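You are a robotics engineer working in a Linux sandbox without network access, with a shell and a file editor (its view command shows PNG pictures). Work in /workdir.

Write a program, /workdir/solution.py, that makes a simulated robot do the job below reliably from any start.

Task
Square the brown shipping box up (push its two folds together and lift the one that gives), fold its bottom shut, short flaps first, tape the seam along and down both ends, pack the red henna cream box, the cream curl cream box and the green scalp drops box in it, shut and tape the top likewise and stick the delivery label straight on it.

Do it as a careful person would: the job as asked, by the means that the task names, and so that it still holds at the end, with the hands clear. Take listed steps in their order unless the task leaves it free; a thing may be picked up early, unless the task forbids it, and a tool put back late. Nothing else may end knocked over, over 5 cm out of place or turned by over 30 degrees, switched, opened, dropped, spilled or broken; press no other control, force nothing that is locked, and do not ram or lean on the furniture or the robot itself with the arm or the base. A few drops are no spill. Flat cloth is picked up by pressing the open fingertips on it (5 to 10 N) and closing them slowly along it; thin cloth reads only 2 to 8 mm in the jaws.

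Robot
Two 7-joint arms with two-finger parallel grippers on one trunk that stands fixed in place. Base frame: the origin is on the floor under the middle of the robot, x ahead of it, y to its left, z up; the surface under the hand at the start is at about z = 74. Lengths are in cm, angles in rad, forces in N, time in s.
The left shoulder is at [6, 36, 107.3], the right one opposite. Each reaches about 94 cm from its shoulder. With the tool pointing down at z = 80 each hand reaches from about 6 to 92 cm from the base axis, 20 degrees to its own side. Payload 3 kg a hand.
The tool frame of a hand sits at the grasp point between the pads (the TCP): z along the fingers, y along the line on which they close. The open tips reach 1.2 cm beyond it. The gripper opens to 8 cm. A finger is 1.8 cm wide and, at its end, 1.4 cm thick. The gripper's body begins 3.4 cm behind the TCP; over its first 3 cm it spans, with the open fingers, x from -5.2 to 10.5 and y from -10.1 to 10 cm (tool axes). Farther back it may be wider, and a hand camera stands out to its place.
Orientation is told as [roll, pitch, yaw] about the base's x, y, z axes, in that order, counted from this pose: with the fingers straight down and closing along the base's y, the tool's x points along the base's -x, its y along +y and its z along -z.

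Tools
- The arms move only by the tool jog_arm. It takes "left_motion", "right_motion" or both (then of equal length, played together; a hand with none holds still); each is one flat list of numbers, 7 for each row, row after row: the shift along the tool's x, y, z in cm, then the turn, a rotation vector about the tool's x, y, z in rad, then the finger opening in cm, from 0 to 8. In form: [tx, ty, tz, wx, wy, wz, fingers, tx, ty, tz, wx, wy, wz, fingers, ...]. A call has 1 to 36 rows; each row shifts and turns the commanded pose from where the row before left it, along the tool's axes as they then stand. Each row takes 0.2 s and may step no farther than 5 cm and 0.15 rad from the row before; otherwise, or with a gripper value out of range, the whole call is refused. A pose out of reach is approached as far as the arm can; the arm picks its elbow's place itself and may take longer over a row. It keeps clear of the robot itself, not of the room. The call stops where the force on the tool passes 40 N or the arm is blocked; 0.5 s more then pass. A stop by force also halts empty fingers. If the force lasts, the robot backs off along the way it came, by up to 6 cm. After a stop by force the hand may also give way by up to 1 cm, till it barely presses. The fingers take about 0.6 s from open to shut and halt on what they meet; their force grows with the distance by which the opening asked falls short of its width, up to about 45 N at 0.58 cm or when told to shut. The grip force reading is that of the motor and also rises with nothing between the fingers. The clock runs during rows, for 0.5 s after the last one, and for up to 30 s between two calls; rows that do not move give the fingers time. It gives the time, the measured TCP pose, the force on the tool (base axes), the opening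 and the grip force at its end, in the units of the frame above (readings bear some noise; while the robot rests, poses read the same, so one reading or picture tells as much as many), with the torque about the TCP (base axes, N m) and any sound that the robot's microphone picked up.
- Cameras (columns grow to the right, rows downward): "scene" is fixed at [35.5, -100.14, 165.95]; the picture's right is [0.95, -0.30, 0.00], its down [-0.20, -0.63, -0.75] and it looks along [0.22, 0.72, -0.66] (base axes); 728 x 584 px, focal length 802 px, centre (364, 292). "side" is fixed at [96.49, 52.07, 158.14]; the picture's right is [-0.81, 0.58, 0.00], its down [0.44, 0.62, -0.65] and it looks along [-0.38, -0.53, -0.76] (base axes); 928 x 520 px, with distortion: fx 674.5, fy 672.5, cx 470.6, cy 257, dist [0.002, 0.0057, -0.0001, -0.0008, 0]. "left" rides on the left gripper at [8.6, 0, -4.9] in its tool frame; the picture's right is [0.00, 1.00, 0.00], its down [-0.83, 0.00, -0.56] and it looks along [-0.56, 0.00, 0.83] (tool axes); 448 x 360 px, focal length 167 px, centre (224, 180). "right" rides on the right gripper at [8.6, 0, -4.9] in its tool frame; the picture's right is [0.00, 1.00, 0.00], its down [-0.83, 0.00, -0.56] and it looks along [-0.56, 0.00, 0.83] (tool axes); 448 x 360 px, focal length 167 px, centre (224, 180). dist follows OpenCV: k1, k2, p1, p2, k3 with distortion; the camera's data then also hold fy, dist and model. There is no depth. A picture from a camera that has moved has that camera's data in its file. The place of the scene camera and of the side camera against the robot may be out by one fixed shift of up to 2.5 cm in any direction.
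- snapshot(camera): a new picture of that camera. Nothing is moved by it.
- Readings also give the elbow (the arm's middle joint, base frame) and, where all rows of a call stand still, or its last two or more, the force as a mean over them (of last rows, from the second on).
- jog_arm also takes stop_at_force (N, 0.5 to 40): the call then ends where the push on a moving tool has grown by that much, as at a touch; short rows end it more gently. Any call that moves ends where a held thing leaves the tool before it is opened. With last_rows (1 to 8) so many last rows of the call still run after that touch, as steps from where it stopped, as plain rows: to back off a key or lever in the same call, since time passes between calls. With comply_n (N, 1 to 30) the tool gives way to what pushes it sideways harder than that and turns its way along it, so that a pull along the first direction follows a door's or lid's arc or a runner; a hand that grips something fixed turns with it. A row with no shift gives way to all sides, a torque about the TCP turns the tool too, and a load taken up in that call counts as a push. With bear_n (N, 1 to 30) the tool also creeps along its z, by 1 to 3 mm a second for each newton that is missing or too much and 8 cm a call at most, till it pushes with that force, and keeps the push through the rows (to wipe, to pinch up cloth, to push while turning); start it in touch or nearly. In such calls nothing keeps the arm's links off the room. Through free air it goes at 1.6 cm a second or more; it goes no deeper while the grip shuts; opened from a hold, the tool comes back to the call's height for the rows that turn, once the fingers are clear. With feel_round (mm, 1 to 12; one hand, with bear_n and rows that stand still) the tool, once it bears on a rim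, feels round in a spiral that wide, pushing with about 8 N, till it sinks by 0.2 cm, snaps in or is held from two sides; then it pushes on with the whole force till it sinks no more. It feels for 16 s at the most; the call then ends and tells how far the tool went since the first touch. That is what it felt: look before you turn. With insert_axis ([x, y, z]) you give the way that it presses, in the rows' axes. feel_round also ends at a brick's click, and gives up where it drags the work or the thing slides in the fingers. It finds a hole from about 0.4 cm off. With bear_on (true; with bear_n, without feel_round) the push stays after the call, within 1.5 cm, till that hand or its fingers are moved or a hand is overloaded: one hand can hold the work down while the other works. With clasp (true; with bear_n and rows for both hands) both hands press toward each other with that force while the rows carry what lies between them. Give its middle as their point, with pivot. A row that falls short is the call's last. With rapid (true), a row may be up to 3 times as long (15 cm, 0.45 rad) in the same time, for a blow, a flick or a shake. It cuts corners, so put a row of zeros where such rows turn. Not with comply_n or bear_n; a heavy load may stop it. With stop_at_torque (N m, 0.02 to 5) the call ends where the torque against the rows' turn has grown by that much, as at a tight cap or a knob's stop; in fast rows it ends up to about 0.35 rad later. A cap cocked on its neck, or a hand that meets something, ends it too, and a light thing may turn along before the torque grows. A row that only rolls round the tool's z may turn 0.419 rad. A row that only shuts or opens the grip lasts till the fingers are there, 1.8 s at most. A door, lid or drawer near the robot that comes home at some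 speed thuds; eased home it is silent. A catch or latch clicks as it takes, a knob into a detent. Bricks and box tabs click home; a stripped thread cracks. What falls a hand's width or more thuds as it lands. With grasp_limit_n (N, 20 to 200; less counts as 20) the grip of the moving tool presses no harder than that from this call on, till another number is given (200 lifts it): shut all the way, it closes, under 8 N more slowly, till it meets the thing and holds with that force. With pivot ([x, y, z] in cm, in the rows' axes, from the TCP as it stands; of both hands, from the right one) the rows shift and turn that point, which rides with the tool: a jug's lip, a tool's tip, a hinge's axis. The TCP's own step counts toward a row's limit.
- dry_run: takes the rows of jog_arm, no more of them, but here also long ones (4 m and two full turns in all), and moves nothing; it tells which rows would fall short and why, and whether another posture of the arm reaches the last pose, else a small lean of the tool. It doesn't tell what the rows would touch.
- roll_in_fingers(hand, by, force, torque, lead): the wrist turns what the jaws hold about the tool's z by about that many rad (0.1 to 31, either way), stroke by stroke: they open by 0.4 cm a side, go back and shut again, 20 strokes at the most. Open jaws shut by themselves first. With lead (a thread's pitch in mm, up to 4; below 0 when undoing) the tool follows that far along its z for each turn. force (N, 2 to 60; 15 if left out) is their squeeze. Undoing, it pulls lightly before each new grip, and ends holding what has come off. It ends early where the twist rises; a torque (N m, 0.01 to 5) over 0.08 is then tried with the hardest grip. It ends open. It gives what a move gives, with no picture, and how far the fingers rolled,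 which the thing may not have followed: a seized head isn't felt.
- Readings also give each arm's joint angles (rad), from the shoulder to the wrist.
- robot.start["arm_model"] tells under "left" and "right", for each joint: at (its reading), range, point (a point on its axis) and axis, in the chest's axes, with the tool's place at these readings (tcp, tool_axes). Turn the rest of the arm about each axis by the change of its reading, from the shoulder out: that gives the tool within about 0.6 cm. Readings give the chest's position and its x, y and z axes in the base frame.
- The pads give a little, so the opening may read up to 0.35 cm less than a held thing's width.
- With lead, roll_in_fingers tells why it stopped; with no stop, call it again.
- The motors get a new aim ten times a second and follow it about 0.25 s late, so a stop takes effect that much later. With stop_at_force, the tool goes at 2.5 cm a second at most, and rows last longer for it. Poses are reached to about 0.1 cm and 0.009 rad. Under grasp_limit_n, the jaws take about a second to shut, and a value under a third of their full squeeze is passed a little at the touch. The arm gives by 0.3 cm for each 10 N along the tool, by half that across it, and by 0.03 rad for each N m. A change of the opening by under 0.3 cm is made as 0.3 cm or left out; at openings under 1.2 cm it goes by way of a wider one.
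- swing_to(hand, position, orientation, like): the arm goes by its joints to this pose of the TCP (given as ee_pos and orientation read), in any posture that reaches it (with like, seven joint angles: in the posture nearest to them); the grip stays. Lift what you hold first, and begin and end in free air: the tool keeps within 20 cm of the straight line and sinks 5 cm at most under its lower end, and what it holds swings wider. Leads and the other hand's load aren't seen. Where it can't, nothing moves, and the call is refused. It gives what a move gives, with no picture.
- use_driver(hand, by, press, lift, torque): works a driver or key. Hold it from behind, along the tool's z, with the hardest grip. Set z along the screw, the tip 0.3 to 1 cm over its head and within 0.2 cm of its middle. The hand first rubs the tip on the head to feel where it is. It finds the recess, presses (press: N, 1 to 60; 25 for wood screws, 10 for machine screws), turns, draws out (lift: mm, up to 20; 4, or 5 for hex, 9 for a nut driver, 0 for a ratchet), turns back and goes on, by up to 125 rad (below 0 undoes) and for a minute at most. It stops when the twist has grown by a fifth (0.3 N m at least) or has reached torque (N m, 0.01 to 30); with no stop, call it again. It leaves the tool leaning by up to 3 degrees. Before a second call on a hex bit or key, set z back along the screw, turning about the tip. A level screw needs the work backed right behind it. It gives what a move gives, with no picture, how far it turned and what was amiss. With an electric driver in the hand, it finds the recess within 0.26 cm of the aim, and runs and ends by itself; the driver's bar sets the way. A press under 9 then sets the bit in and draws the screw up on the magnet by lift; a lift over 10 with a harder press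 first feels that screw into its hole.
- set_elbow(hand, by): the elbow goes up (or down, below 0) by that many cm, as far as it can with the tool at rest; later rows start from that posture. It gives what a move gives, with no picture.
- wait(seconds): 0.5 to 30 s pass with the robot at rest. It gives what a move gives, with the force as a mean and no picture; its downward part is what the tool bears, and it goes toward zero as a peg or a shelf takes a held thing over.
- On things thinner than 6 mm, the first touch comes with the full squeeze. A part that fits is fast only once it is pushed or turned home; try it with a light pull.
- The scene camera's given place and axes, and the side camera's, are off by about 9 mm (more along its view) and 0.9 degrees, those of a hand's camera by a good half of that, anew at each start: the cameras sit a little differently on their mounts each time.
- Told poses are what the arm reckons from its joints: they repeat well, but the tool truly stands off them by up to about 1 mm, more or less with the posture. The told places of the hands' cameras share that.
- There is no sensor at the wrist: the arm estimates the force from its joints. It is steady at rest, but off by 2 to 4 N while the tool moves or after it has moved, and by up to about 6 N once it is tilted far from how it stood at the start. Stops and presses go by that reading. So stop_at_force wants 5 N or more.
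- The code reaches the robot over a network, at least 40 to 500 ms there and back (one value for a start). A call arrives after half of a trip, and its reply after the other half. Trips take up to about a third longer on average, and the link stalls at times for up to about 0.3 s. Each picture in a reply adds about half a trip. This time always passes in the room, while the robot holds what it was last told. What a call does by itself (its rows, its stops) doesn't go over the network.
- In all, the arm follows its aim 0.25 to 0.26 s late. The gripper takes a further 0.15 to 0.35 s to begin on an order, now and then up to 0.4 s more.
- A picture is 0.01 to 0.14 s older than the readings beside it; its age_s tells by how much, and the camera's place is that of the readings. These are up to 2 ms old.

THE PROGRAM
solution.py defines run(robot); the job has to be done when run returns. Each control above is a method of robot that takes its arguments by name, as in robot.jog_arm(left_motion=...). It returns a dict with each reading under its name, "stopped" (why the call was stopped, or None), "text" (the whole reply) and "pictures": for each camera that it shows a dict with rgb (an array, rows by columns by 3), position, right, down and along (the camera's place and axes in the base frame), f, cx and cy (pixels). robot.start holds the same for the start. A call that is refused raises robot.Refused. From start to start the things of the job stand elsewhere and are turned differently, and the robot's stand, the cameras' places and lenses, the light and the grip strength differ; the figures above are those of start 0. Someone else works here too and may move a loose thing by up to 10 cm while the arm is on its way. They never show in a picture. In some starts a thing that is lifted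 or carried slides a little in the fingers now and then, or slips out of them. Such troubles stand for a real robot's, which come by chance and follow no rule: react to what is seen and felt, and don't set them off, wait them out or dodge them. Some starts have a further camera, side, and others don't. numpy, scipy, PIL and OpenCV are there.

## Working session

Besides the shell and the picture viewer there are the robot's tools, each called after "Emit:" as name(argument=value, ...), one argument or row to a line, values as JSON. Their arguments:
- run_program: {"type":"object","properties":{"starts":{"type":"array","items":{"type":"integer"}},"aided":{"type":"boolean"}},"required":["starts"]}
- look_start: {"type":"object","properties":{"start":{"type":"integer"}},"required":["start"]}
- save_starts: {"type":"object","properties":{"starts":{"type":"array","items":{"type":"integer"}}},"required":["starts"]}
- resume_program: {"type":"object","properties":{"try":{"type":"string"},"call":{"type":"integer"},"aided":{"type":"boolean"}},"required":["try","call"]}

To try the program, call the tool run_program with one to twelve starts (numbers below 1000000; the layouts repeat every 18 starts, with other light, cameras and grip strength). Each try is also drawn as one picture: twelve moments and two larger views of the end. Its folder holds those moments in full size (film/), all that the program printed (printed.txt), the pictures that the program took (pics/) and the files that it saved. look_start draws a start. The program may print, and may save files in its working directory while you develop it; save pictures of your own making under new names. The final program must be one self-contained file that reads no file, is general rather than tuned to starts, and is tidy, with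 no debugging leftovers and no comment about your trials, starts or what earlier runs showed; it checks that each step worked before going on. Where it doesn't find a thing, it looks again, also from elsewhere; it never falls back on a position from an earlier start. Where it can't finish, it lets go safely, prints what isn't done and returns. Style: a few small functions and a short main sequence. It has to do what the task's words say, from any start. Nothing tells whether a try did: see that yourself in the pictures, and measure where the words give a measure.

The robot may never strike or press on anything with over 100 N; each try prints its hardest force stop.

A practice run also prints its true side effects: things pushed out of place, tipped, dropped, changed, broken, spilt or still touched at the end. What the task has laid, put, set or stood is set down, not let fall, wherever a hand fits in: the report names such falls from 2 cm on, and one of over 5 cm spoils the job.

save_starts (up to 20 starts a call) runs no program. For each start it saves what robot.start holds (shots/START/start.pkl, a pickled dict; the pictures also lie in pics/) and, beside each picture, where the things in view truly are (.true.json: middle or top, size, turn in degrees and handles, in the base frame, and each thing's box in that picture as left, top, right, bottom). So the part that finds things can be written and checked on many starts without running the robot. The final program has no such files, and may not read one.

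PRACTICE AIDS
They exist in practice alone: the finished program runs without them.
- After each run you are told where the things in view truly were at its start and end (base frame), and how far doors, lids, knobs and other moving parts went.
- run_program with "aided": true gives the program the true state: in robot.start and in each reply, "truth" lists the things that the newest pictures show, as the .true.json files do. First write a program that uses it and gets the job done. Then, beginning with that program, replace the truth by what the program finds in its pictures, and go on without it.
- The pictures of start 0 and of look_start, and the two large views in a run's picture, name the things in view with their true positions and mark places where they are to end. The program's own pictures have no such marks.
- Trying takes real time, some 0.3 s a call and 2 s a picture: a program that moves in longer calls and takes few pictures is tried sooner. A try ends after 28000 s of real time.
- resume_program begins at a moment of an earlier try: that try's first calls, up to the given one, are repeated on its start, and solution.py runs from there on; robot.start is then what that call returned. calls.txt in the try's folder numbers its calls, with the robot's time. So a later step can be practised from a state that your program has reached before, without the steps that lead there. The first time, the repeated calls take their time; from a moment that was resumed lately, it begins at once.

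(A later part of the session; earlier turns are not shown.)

```bash
cd /workdir; ls; ls runs 2>/dev/null | tail -20
```

```text
__pycache__
boxlib.py
build.sh
crop.py
dev.py
dry.py
e1.py
ik1.py
kin.py
lay.py
mk.sh
pics
pipe.py
pl.py
runs
shots
show.py
solution.py
src
st
start0
sv.py
t.py
util.py
v
vt.py
xlib.py
045_start5
046_start5
047_start5
048_start18
048_start19
048_start20
048_start21
048_start22
048_start23
048_start24
048_start25
048_start26
049_start0
049_start13
049_start5
050_start0
050_start5
051_start0
051_start13
051_start5
```

```bash
cd /workdir; wc -l src/*.py dev.py; cat src/a_base.py src/b_motion.py
```

```text
   87 src/a_base.py
  104 src/b_motion.py
  216 src/c_vision.py
  136 src/d_plan.py
  214 src/e_steps.py
  245 src/f_box.py
   23 src/g_main.py
   98 dev.py
 1123 total
"""Squares up a shipping box, tapes its bottom, packs three cartons, tapes its top and labels it.

Lengths are in cm, angles in degrees, forces in N. Things are found with the two hand cameras.
"""
import itertools
import re

import cv2
import numpy as np
from numpy.linalg import norm
from scipy.ndimage import distance_transform_edt, map_coordinates
from scipy.optimize import least_squares
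from scipy.spatial.transform import Rotation

HANDS = ("left", "right")
SIDE = {"left": 1, "right": -1}
SHOULDER = {"left": (6, 36), "right": (6, -36)}
HOME = {"left": np.array([48., 25, 108]), "right": np.array([48., -48, 108])}
WRIST = {"left": -75, "right": 53}      # the middle of the range of yaws with the fingers down
TABLE = 74.0
CAMERA = (8.6, 0, -4.9)                 # in the tool frame
END, WALL = 12.2, 8.68                  # from the middle of the box to its end walls and long walls
FLAP, HEIGHT = 8.4, 10.25
CARTONS = {"green": (11.0, 3.8, 3.6), "cream": (13.0, 4.6, 3.8), "red": (14.0, 5.2, 3.6)}


class Trouble(Exception):
    """A step did not work."""


# ---------------------------------------------------------------- geometry

def vec(*values):
    return np.array(values, float)


def rot(rotvec):
    return Rotation.from_rotvec(rotvec).as_matrix()


def spin(before, after):
    return Rotation.from_matrix(before.T @ after).as_rotvec()


def rx(angle):
    return rot([np.radians(angle), 0, 0])


def ry(angle):
    return rot([0, np.radians(angle), 0])


def rz(angle):
    return rot([0, 0, np.radians(angle)])


def down(yaw=0):
    """Tool axes with the fingers down. At yaw 0 they close along y and the camera looks toward +x."""
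    return rz(yaw) @ np.diag([-1., 1, -1])


def wrap(angle, around=0, period=360):
    return (angle - around + period / 2) % period - period / 2 + around


def block(xs, ys, zs):
    return np.array(list(itertools.product(xs, ys, zs)), float)


class Frame:
    """A level frame. Calling it turns a tool pose given in it into a waypoint."""

    def __init__(self, x, y, yaw, z=0.):
        self.origin, self.yaw, self.axes = vec(x, y, z), yaw, rz(yaw)

    def __call__(self, x, y, z, axes=None, gap=None):
        return self.world(vec(x, y, z)), None if axes is None else self.axes @ axes, gap

    def tip(self, point, axes, part, gap=None):
        """The waypoint that brings a part of the tool to a point."""
        return self(*(vec(*point) - axes @ vec(*part)), axes, gap)

    def world(self, points):
        return self.origin + np.asarray(points) @ self.axes.T

    def local(self, points):
        return (np.asarray(points) - self.origin) @ self.axes


# ---------------------------------------------------------------- moving and looking

def grip(gap):
    return None, None, gap


def interpolate(aims, routes, step, turn):
    """Cuts routes that are played together into poses at most step cm and turn degrees apart."""
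    poses = []
    for waypoints in itertools.zip_longest(*routes.values(), fillvalue=grip(None)):
        ends = {hand: [old if new is None else new for old, new in zip(aims[hand], waypoint)]
                for hand, waypoint in zip(routes, waypoints)}
        moves = {hand: (ends[hand][0] - aims[hand][0], spin(aims[hand][1], ends[hand][1])) for hand in routes}
        count = int(max(max(norm(shift) / step, np.degrees(norm(twist)) / turn) for shift, twist in moves.values()) + .999) or 1
        poses += [{hand: (aims[hand][0] + t * shift, aims[hand][1] @ rot(t * twist), ends[hand][2])
                   for hand, (shift, twist) in moves.items()} for t in np.arange(1, count + 1) / count]
        aims = ends
    return poses


class Bot:
    """The robot, and what it has learnt of the room. A waypoint is (position, axes, gap); None keeps a value."""

    def __init__(self, robot):
        self.robot, self.reply = robot, robot.start
        self.aim = {hand: (*self.pose(hand), 8.) for hand in HANDS}
        self.holding, self.attempt = None, 0
        self.colour, self.mount = {}, {hand: np.zeros(6) for hand in HANDS}
        self.place, self.work, self.table, self.room, self.rim = {}, None, None, None, None

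    def read(self, hand, what):
        return np.array(self.reply[f"{hand}_{what}"], float)

    def pose(self, hand):
        return self.read(hand, "ee_pos"), Rotation.from_euler("xyz", self.read(hand, "orientation")).as_matrix() @ down()

    def take_pose(self, *hands):
        """Goes on from where the hands are, after the robot has changed their aim by itself."""
        for hand in hands:
            self.aim[hand] = (*self.pose(hand), self.aim[hand][2])

    def go(self, left=(), right=(), step=4., turn=8.5, **options):
        """Moves through the waypoints. Tells whether a touch (stop_at_force) ended the move."""
        routes = {hand: route for hand, route in zip(HANDS, (left, right)) if route}
        poses = interpolate(self.aim, routes, step, turn)
        while poses:
            rows = {hand + "_motion": [] for hand in routes}
            for pose in poses[:36]:
                for hand, (position, axes, gap) in pose.items():
                    before, turned, _ = self.aim[hand]
                    rows[hand + "_motion"] += map(float, (*(position - before) @ turned, *spin(turned, axes), gap))
                self.aim.update(pose)
            self.reply = self.robot.jog_arm(**rows, **options)
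            stop, text = self.reply["stopped"] or "", self.reply["text"]
            missed = max(norm(self.pose(hand)[0] - self.aim[hand][0]) for hand in routes)
            self.take_pose(*(HANDS if stop else routes if "out of reach" in text else ()))
            if "held thing" in stop and not self.holding:
                poses = poses[min(int(re.search(r"row (\d+)", text).group(1)), len(poses)) - 1:]
            elif stop and ("stop_at_force" not in options or "held thing" in stop or "its limit" in stop):
                raise Trouble(stop)
            elif stop:
                return True
            elif "out of reach" in text and missed > 2:
                raise Trouble("a pose is out of reach")
            else:
                poses = poses[36:]
            poses = interpolate(self.aim, {hand: [pose[hand] for pose in poses] for hand in routes}, step + .3, turn + .05)
        return False

    def both(self, waypoint, values, **options):
        """Moves the hands as a pair: waypoint takes the hand's side and one of the values."""
        return self.go(*[[waypoint(SIDE[hand], *value) for value in values] for hand in HANDS], **options)

    def above(self, hand, position, yaw, gap=None):
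        """A route to a pose with the fingers down that turns the wrist within its range."""
        here, axes, _ = self.aim[hand]
        now = wrap(np.degrees(np.arctan2(-axes[1, 0], -axes[0, 0])), WRIST[hand])
        return [((here + position) / 2, down((now + yaw) / 2), gap), (position, down(yaw), gap)]

    def raised(self, hand, height):
        return vec(*self.aim[hand][0][:2], max(height, self.aim[hand][0][2])), None, None

    def swing(self, hand, position, axes, like):
        orientation = Rotation.from_matrix(axes @ down()).as_euler("xyz")
        self.reply = self.robot.swing_to(hand=hand, position=position.tolist(), orientation=orientation.tolist(), like=like)
        self.take_pose(hand)
        if self.reply["stopped"]:
            raise Trouble(self.reply["stopped"])

    def home(self, *hands):
        for hand in hands:
            self.swing(hand, HOME[hand], down(), [.2, 0, 0, 2.2, 0, .9, .1])

    def wait(self, seconds):
        self.reply = self.robot.wait(seconds=seconds)

    def picture(self, hand):
        position, axes = self.pose(hand)
        return {**self.robot.snapshot(camera=hand)["pictures"][hand], "fingertips": position + axes @ (1, 0, 1.2)}

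    def look(self, *hands):
        return [View(hand, self.picture(hand), self.colour[hand], self.mount[hand]) for hand in hands]
```

```bash
cd /workdir; cat src/c_vision.py src/d_plan.py
```

```text
# ---------------------------------------------------------------- vision

# Ranges of log(red / green), log(blue / green) and log(green), all relative to the table's colour.
COLOURS = {"table": ((-.08, .08), (-.12, .09), (-1.2, 1)), "card": ((.25, .5), (-.42, -.08), (-2, 1)),
           "red": ((.33, 9), (-.07, 1), (-2, 1)), "cream": ((.16, .29), (-.08, .075), (-.1, 2)),
           "green": ((-9, -.1), (-9, 0), (-1.2, 1)), "white": ((.1, .22), (.085, .25), (.1, 2)),
           "tape": ((.33, 1), (-2, -.42), (-2, 1))}
CELL, CORNER = .5, vec(15, -95)         # the map of the table
GRID = np.stack(np.meshgrid(*[c + CELL * np.arange(n) for c, n in zip(CORNER, (190, 320))], indexing="ij"), -1)


def table_colour(pictures):
    pixels = np.vstack([p["rgb"][:220:3, ::3].reshape(-1, 3) for p in pictures]) + 4.
    greenish = (pixels[:, 1] > 1.02 * pixels[:, 0]) & (pixels[:, 1] > pixels[:, 2]) & (pixels[:, 1] > 50)
    return np.median(pixels[greenish], 0)


class View:
    """A hand camera's picture. mount is the camera's error of place and axes, shared by its views."""

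    def __init__(self, hand, picture, table, mount):
        self.hand, self.mount = hand, mount
        self.place = vec(*picture["position"])
        self.axes = Rotation.from_matrix(np.c_[picture["right"], picture["down"], picture["along"]]).as_matrix()
        self.focal, self.centre = vec(picture["f"], picture.get("fy", picture["f"])), vec(picture["cx"], picture["cy"])
        image = picture["rgb"].astype(np.float32)
        if picture.get("dist") is not None:
            image = cv2.undistort(image, np.r_[np.c_[np.diag(self.focal), self.centre], [[0, 0, 1]]], vec(*picture["dist"]))
        self.rgb = (cv2.GaussianBlur(image, (0, 0), .7) + 4) / table.astype(np.float32)
        self.limit = vec(image.shape[1], self.project(picture["fingertips"])[1]) - 4

    def mask(self, colour):
        red, green, blue = np.log(self.rgb).transpose(2, 0, 1)
        tests = zip((red - green, blue - green, green), COLOURS[colour])
        return np.all([(low < value) & (value < high) for value, (low, high) in tests], 0).astype(np.float32)

    def contrast(self, colour):
        """A picture in which a thing of that colour is brighter than what lies round it."""
        warmth = self.rgb[..., 0] - self.rgb[..., 1]
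        return {"green": -warmth, "white": self.rgb[..., 2] - .3}.get(colour, warmth)

    def project(self, points, mount=None):
        mount = self.mount if mount is None else mount
        local = ((points - self.place) @ self.axes - mount[:3]) @ rot(np.radians(mount[3:]))
        return self.centre - .5 + self.focal * local[..., :2] / np.maximum(local[..., 2:], .5)

    def shows(self, pixels):
        """Which of the pixels lie in the picture, above the fingers."""
        return ((pixels > 3) & (pixels < self.limit)).all(-1)


def sample(image, pixels):
    return map_coordinates(image, [pixels[..., 1], pixels[..., 0]], order=1, mode="nearest")


def share(views, colour, points):
    """For each point, the share of the views of it that show the colour there, and their number."""
    hits, count = np.zeros((2, *points.shape[:-1]))
    for view in views:
        pixels = view.project(points)
        seen = view.shows(pixels)
        hits += seen * sample(view.mask(colour), pixels)
        count += seen
    return hits / np.maximum(count, 1), count


def level(z):
    return np.dstack([GRID, np.full(GRID.shape[:2], z)])


def search(views, layers, yaws, near=None):
    """The best place and yaw on the table for a pattern of (colour, height, weight of x and y) layers."""
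    maps = [share(views, colour, level(z))[0].astype(np.float32) for colour, z, _ in layers]
    offsets = np.stack(np.meshgrid(*[CELL * np.arange(-56, 57)] * 2, indexing="ij"), -1)
    best = (-np.inf,)
    for yaw in yaws:
        kernels = [weight(*np.moveaxis(offsets @ rz(yaw)[:2, :2], -1, 0)).astype(np.float32) for _, _, weight in layers]
        score = sum(cv2.filter2D(m, -1, k / k[k > 0].sum(), borderType=cv2.BORDER_CONSTANT) for m, k in zip(maps, kernels))
        if near is not None:
            score[norm(GRID - near[:2], axis=-1) > 16] = 0
        cell = np.unravel_index(score.argmax(), score.shape)
        best = max(best, (score[cell] / len(layers), *GRID[cell], yaw))
    return vec(*best[1:]), best[0]


def patch(length, width, centre=(0, 0), rim=2.5):
    """A weight that is 1 on a rectangle and negative round it."""
    def weight(x, y):
        outside = np.maximum(abs(x - centre[0]) - length / 2, abs(y - centre[1]) - width / 2)
        return np.where(outside < 0, 1, -.5 * (outside < rim))
    return weight


def outline(view, parts, skip):
    """Points along the silhouette of convex parts: corner numbers, the share between them, and the normals."""
    pixels, first = view.project(np.vstack(parts)), np.cumsum([0] + [len(part) for part in parts])
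    hulls = [a + cv2.convexHull(pixels[a:b].astype(np.float32), returnPoints=False)[:, 0] for a, b in zip(first, first[1:])]
    rows = []
    for hull in hulls:
        for i, j in zip(hull, np.roll(hull, -1)):
            length = norm(pixels[j] - pixels[i])
            if 1 < length < 2000 and not (i in skip and j in skip):
                normal = (pixels[j] - pixels[i])[::-1] * (1, -1) / length
                rows += [(i, j, t, *normal) for t in np.linspace(0, 1, 3 + int(min(length / 5, 60)))[1:-1]]
    rows = np.reshape(rows, (-1, 5))
    at = view.project(between(parts, rows))
    keep = view.shows(at)
    for hull in hulls:
        corners, edges = pixels[hull], pixels[np.roll(hull, -1)] - pixels[hull]
        offsets = (at + .3 * rows[:, 3:])[:, None] - corners
        keep &= (offsets[..., 0] * edges[:, 1] - offsets[..., 1] * edges[:, 0] > 0).any(1)
    return rows[keep]


def between(parts, rows):
    corners = np.vstack(parts)
    return corners[rows[:, 0].astype(int)] * (1 - rows[:, 2:3]) + corners[rows[:, 1].astype(int)] * rows[:, 2:3]


def find_edges(view, colour, parts, skip, reach):
    """Looks across the silhouette for the thing's edge. Gives the rows with one, its pixels, and the rows' number."""
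    rows = outline(view, parts, skip)
    at, steps = view.project(between(parts, rows)), np.arange(-reach - 1.5, reach + 1.6, .5)
    profile = sample(view.contrast(colour), at[:, None] + steps[:, None] * rows[:, None, 3:])
    drop = profile[:, :-6] - profile[:, 6:]
    inner, each = (drop - .5 * abs(profile[:, 6:]))[:, 1:-1], np.arange(len(rows))
    peak = inner.argmax(1) + 1
    before, top, after = (drop[each, peak + k] for k in (-1, 0, 1))
    found = (inner.max(1) > .025) & (2 * top > before + after)
    shift = steps[peak + 3] + .5 * np.clip((after - before) / np.maximum(4 * top - 2 * before - 2 * after, 1e-6), -2, 2)
    return rows[found], (at + shift[:, None] * rows[:, 3:])[found], len(rows)


def fit(views, models, guesses, reaches=(9, 5, 3, 2), calibrate=False):
    """Fits models (colour, shape function, corners to skip) to their edges in the views.

    Gives their parameters and the share of each outline that lies on an edge. With calibrate
    the cameras' mounts are fitted too.
    """
    cuts = np.cumsum([len(guess) for guess in guesses])
    mounts = {view.hand: view.mount for view in views}
    start = np.concatenate([*guesses, *(mounts.values() if calibrate else ())])
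    firmness = np.ones(len(start))
    firmness[np.r_[0, cuts[:-1]] + 2] = .2

    def errors(values):
        *poses, rest = np.split(values, cuts)
        trial = dict(zip(mounts, rest.reshape(-1, 6)))
        shapes = [shape(pose) for (_, shape, _), pose in zip(models, poses)]
        return [((view.project(between(shapes[n], rows), trial.get(view.hand)) - pixels) * rows[:, 3:]).sum(1)
                for n, view, rows, pixels, _ in edges]

    def residuals(values, scale):
        error = np.concatenate(errors(values)) / scale
        return np.r_[scale * np.sign(error) * np.sqrt(np.log1p(error ** 2)), firmness * (values - start)]

    values = start
    for reach in reaches:
        poses = np.split(values, cuts)[:-1]
        edges = [(n, view, *find_edges(view, colour, shape(poses[n]), skip, reach))
                 for n, (colour, shape, skip) in enumerate(models) for view in views]
        values = start + least_squares(lambda step: residuals(start + step, reach / 4), values - start, method="lm",
                                       x_scale=1., max_nfev=15 * len(start)).x
        for mount, new in zip(mounts.values(), values[cuts[-1]:].reshape(-1, 6)):
            mount[:] = new
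    good, total = np.zeros((2, len(models)))
    for (n, *_, count), error in zip(edges, errors(values)):
        good[n] += (abs(error) < 1.5).sum()
        total[n] += count
    return np.split(values, cuts)[:-1], good / np.maximum(total, 25)


# ---------------------------------------------------------------- the things

def rigid(colour, *parts):
    return colour, lambda pose: [Frame(*pose, TABLE).world(part) for part in parts], ()


def disc(x, y, radius, zs):
    return np.array([rz(a) @ vec(radius, 0, z) + (x, y, 0) for a in range(0, 360, 15) for z in zs])


def carton_block(name):
    length, width, height = CARTONS[name]
    return block((-length / 2, length / 2), (-width / 2, width / 2), (0, height))


# The flat box has x toward the fold that gives and y toward its top flaps. The gun's origin is where it is
# gripped, with x toward its roller. The label has x toward the end that lies on the feeder.
ROLL = disc(8.92, 2.65, 5.33, (.5, 5.55))
HANDLE = np.vstack([block((-9.8, 2.8), (-.95, .95), (1.6, 4.25)), block((-9.3, 2.8), (-.45, .45), (1.1, 4.75))])
MODELS = {name: rigid(name, carton_block(name)) for name in CARTONS}
MODELS["flat"] = rigid("card", block((-20.5, 3.5), (-13.6, 13.6), (0, .35)), block((-3.5, 20.5), (-13.6, 13.6), (1.05, 1.4)),
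                       block((-20.5, -3.5), (-13.15, 13.15), (.45, .8)), block((3.5, 20.5), (-13.15, 13.15), (.3, .65)))
MODELS["label"] = rigid("white", block((-5.7, 5.7), (-3.8, 3.8), (7.5,)))
MODELS["gun"] = rigid("red", ROLL, HANDLE)
PATTERNS = {name: ([(name, TABLE + size[2], patch(*size[:2]))], range(-90, 90, 10)) for name, size in CARTONS.items()}
PATTERNS["flat"] = [("card", TABLE + 1, patch(41, 27.2))], range(-180, 0, 4)
PATTERNS["label"] = [("white", TABLE + 7.5, patch(11.4, 7.6, rim=2))], range(-90, 90, 10)
PATTERNS["gun"] = [("red", TABLE + 4.4, patch(12, 2.4, (-3.8, 0), 2)), ("red", TABLE + 5.5, patch(6, 6, (8.9, 2.6), 2)),
                   ("tape", TABLE + 4.5, lambda x, y: 1. * (abs(np.hypot(x - 8.9, y - 2.6) - 4.6) < 1))], range(-180, 180, 8)


def orient_flat(views, pose):
    """Turns the flat box's pose by half a turn if the dark slots between its flaps lie the other way."""
    def brightness(x):
        ratios = []
        for view in views:
            lines = block((-12, -10, -8, 8, 10, 12), x + np.arange(-2, 2.1, .25), (1,))[:, [1, 0, 2]].reshape(6, -1, 3)
            pixels = view.project(Frame(*pose, TABLE).world(lines))
            values = sample(view.rgb[..., 1], pixels)[view.shows(pixels).all(1)]
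            ratios += [line.min() / np.median(line) for line in values]
        return np.median(ratios or [.8])
    return turned(pose, wrap(pose[2] + 180 * (brightness(3.5) < brightness(-3.5)), -90))


# ---------------------------------------------------------------- planning where things go

# Footprints are lists of rectangles (x from, x to, y from, y to), each in the frame of its thing.
FLAT = [(-20.5, 20.5, -13.6, 13.6)]
GUN = [(-10, 3, -1.2, 1.2), (3, 14.5, -4.7, 8), (14.5, 21, -4.7, 1)]
FEEDER = [(-3.4, 8.6, -5.9, 5.9), (-5.7, -3.4, -3.8, 3.8)]
LABEL_HAND = [(-23, -5.7, -5, 5)]
GRIP_OFFSET = 2.65                      # a carton is held this far off its middle, so that the hand fits in the box
CARTON_HAND = [(-.8, 7.8, -10.2, 10.2), (-7.9, -.8, -3, 3)]
SQUARING_HANDS = [(-29.2, 26.3, -10.2, 10.2), (-36.5, 33.5, -2.5, 2.5)]
SQUARING_FINGERS = [(-27.5, 24, -4.5, 4.5)]
BOX = [(-12.4, 12.4, -8.9, 8.9)]
FLIPPING = [(-14.5, 14.5, -22, 22), (-18, 18, -9, 9)]
TAPING = [(-20, 20.5, -4, 4), (-11, 11, -17, 17), (-13, 13, -9, 9)]
FOLD_YAW, TAPE_YAW, PACK_YAW = -25, 30, -19


def carton_print(name, fingers=False):
    length, width, _ = CARTONS[name]
    return [(GRIP_OFFSET - 1, GRIP_OFFSET + 1, -width / 2 - 2.3, width / 2 + 2.3) if fingers
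            else (-length / 2, length / 2, -width / 2, width / 2)]


def covered(pose, footprint):
    """The cells of the map under a footprint."""
    x, y, _ = np.moveaxis(Frame(*pose).local(level(0)), -1, 0)
    return np.any([(a < x) & (x < b) & (c < y) & (y < d) for a, b, c, d in footprint], 0)


def clearance(taken):
    """A map of the distance from the cells that are taken, negative within them."""
    return CELL * (distance_transform_edt(~taken) - distance_transform_edt(taken))


def crowding(room, poses, footprint, margin):
    """How far a footprint at each of the poses comes within the margin of what a clearance map shows."""
    points = np.concatenate([(np.linspace(a, b, int((b - a) / 2.5) + 2)[:, None]
                              + 1j * np.linspace(c, d, int((d - c) / 2.5) + 2)).ravel() for a, b, c, d in footprint])
    at = (poses[..., :2] - CORNER) @ [[1], [1j]] + np.exp(1j * np.radians(poses[..., 2:])) * points
    return np.maximum(margin - map_coordinates(room, [at.real / CELL, at.imag / CELL], order=1, mode="nearest").min(-1), 0)


def turned(poses, yaw):
    return poses * (1, 1, 0) + (0, 0, yaw)


def overreach(hand, poses, least, most):
    distance = norm(poses[..., :2] - SHOULDER[hand], axis=-1)
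    return np.maximum(np.maximum(least - distance, distance - most), 0)


def map_room(bot, views):
    """Maps how far each place is from an obstacle (room), and from that or the table's edge (table)."""
    part, count = share(views, "table", level(TABLE))
    loose = np.any([covered(bot.place["flat"], FLAT)] + [covered(bot.place[n], carton_print(n)) for n in CARTONS], 0)
    free = (part * count > np.minimum(count / 2, 1.5)) | (clearance(loose) < 1.5)
    free = cv2.morphologyEx(free.astype(np.uint8), cv2.MORPH_CLOSE, np.ones((11, 11))) > 0
    fixed = covered(bot.place["gun"], GUN) | covered(bot.place["label"], FEEDER)
    bot.table, bot.room = clearance(fixed | ~free), clearance(fixed | ~free & (GRID[..., 0] > 62))


def choose_work_place(bot):
    """Where the box is to stand, and at which yaw it is to be turned over."""
    poses = block(range(47, 58), range(-23, -7), (PACK_YAW, -8, 4))
    cost = (crowding(bot.room, poses, FLIPPING, 2) + crowding(bot.room, turned(poses, TAPE_YAW), TAPING, 2)
            + crowding(bot.table, poses, [(-14, 14, -9, 9)], 1) + overreach("left", poses, 0, 71.5) / 2)
    return poses[(10 * cost + norm((poses - (54, -14, PACK_YAW)) * (1, .7, .2), axis=1)).argmin()]


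def choose_label_place(bot):
    """Where the shut box leaves room for the hand that takes the label."""
    poses = block(range(46, 58), range(-28, -9), range(-40, -14, 5))
    room = np.minimum(bot.table, clearance(covered(bot.place["label"], LABEL_HAND)))
    cost = crowding(room, poses, BOX, 2.5) + crowding(bot.room, poses, [(-11, 11, -17, 17)], 2)
    return poses[(10 * cost + norm((poses - turned(bot.work, -25)) * (1, 1, .2), axis=1)).argmin()]


def choose_flat_path(bot):
    """The poses through which the flat box is slid to where both hands have room to square it up."""
    start = bot.place["flat"]
    goals = block(range(49, 64), range(-30, -6), range(-105, -79, 5))
    cost = crowding(bot.table, goals, FLAT, 1) + crowding(bot.room, goals, SQUARING_HANDS, 1.5)
    goal = goals[(10 * cost + norm((goals - (58, -23, -95)) * (1, .5, .15), axis=1)).argmin()]
    stops = block(range(42, 70, 2), range(-40, -7, 2), np.linspace(start[2], goal[2], 5))
    paths = np.concatenate([np.linspace(start, stops, 8, axis=1), np.linspace(stops, goal, 8, axis=1)[:, 1:]], 1)
    cost = crowding(bot.room, paths, FLAT, 2.5) ** 2 + crowding(bot.table, paths, FLAT, -7) ** 2
    length = norm(np.diff(paths, axis=1) * (1, 1, .3), axis=2).sum(1)
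    return paths[(10 * cost.sum(1) + length).argmin()]


def work_zone(bot, path):
    """The cells that have to be free of cartons."""
    prints = [(pose, FLAT) for pose in path] + [(path[-1], SQUARING_FINGERS), (bot.work, FLIPPING),
                                                (turned(bot.work, TAPE_YAW), TAPING)]
    return np.any([covered(*item) for item in prints], 0)


def neighbours(bot, name, flat=True):
    """A clearance map of the other things that lie loose on the table."""
    prints = {"box": BOX, **{other: carton_print(other) for other in CARTONS}, **({"flat": FLAT} if flat else {})}
    others = [covered(bot.place[other][:3], prints[other]) for other in prints if other != name and other in bot.place]
    return clearance(np.any(others, 0))


def grasp_cost(bot, name, poses, margin=0):
    """How badly the left hand fits round a carton at poses whose yaw is the hand's."""
    return (crowding(bot.room, poses, CARTON_HAND, margin + .6)
            + crowding(neighbours(bot, name, False), poses, carton_print(name, True), margin)
            + np.maximum(abs(poses[:, 2] - WRIST["left"]) - 125, 0) / 5 + overreach("left", poses, 37, 78))


def choose_grasp(bot, name):
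    """The carton's pose with the yaw that the hand is to take, and whether the hand fits there."""
    poses = np.array([turned(bot.place[name], wrap(bot.place[name][2] + half, WRIST["left"])) for half in (0, 180)])
    cost = grasp_cost(bot, name, poses)
    best = (cost + abs(poses[:, 2] - WRIST["left"]) / 1000).argmin()
    return poses[best], cost[best] < .3


def choose_nudge(bot, name):
    """A short slide that takes a carton to where the hand fits round it."""
    start, shifts = bot.place[name], block(range(-12, 13), range(-12, 13), (0,))
    paths = np.linspace(start, start + shifts, 8, axis=1)
    cost = (crowding(np.minimum(bot.table, neighbours(bot, name)), paths, carton_print(name), .5).sum(1)
            + grasp_cost(bot, name, choose_grasp(bot, name)[0] + shifts, 1.5))
    return paths[(5 * cost + norm(shifts, axis=1)).argmin()]


def choose_parking(bot, name, zone):
    """A place for a carton outside the work zone."""
    poses, footprint = block(np.arange(34, 76, 1.5), np.arange(4, 48, 1.5), range(-150, 1, 30)), carton_print(name)
    cost = (crowding(bot.table, poses, footprint, 3) + crowding(clearance(zone), poses, footprint, 2.5)
            + crowding(neighbours(bot, name), poses, footprint, 4) + grasp_cost(bot, name, poses, 1))
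    return poses[(20 * cost + norm((poses - (52, 18, -90)) * (1, 1, .05), axis=1)).argmin()]
```

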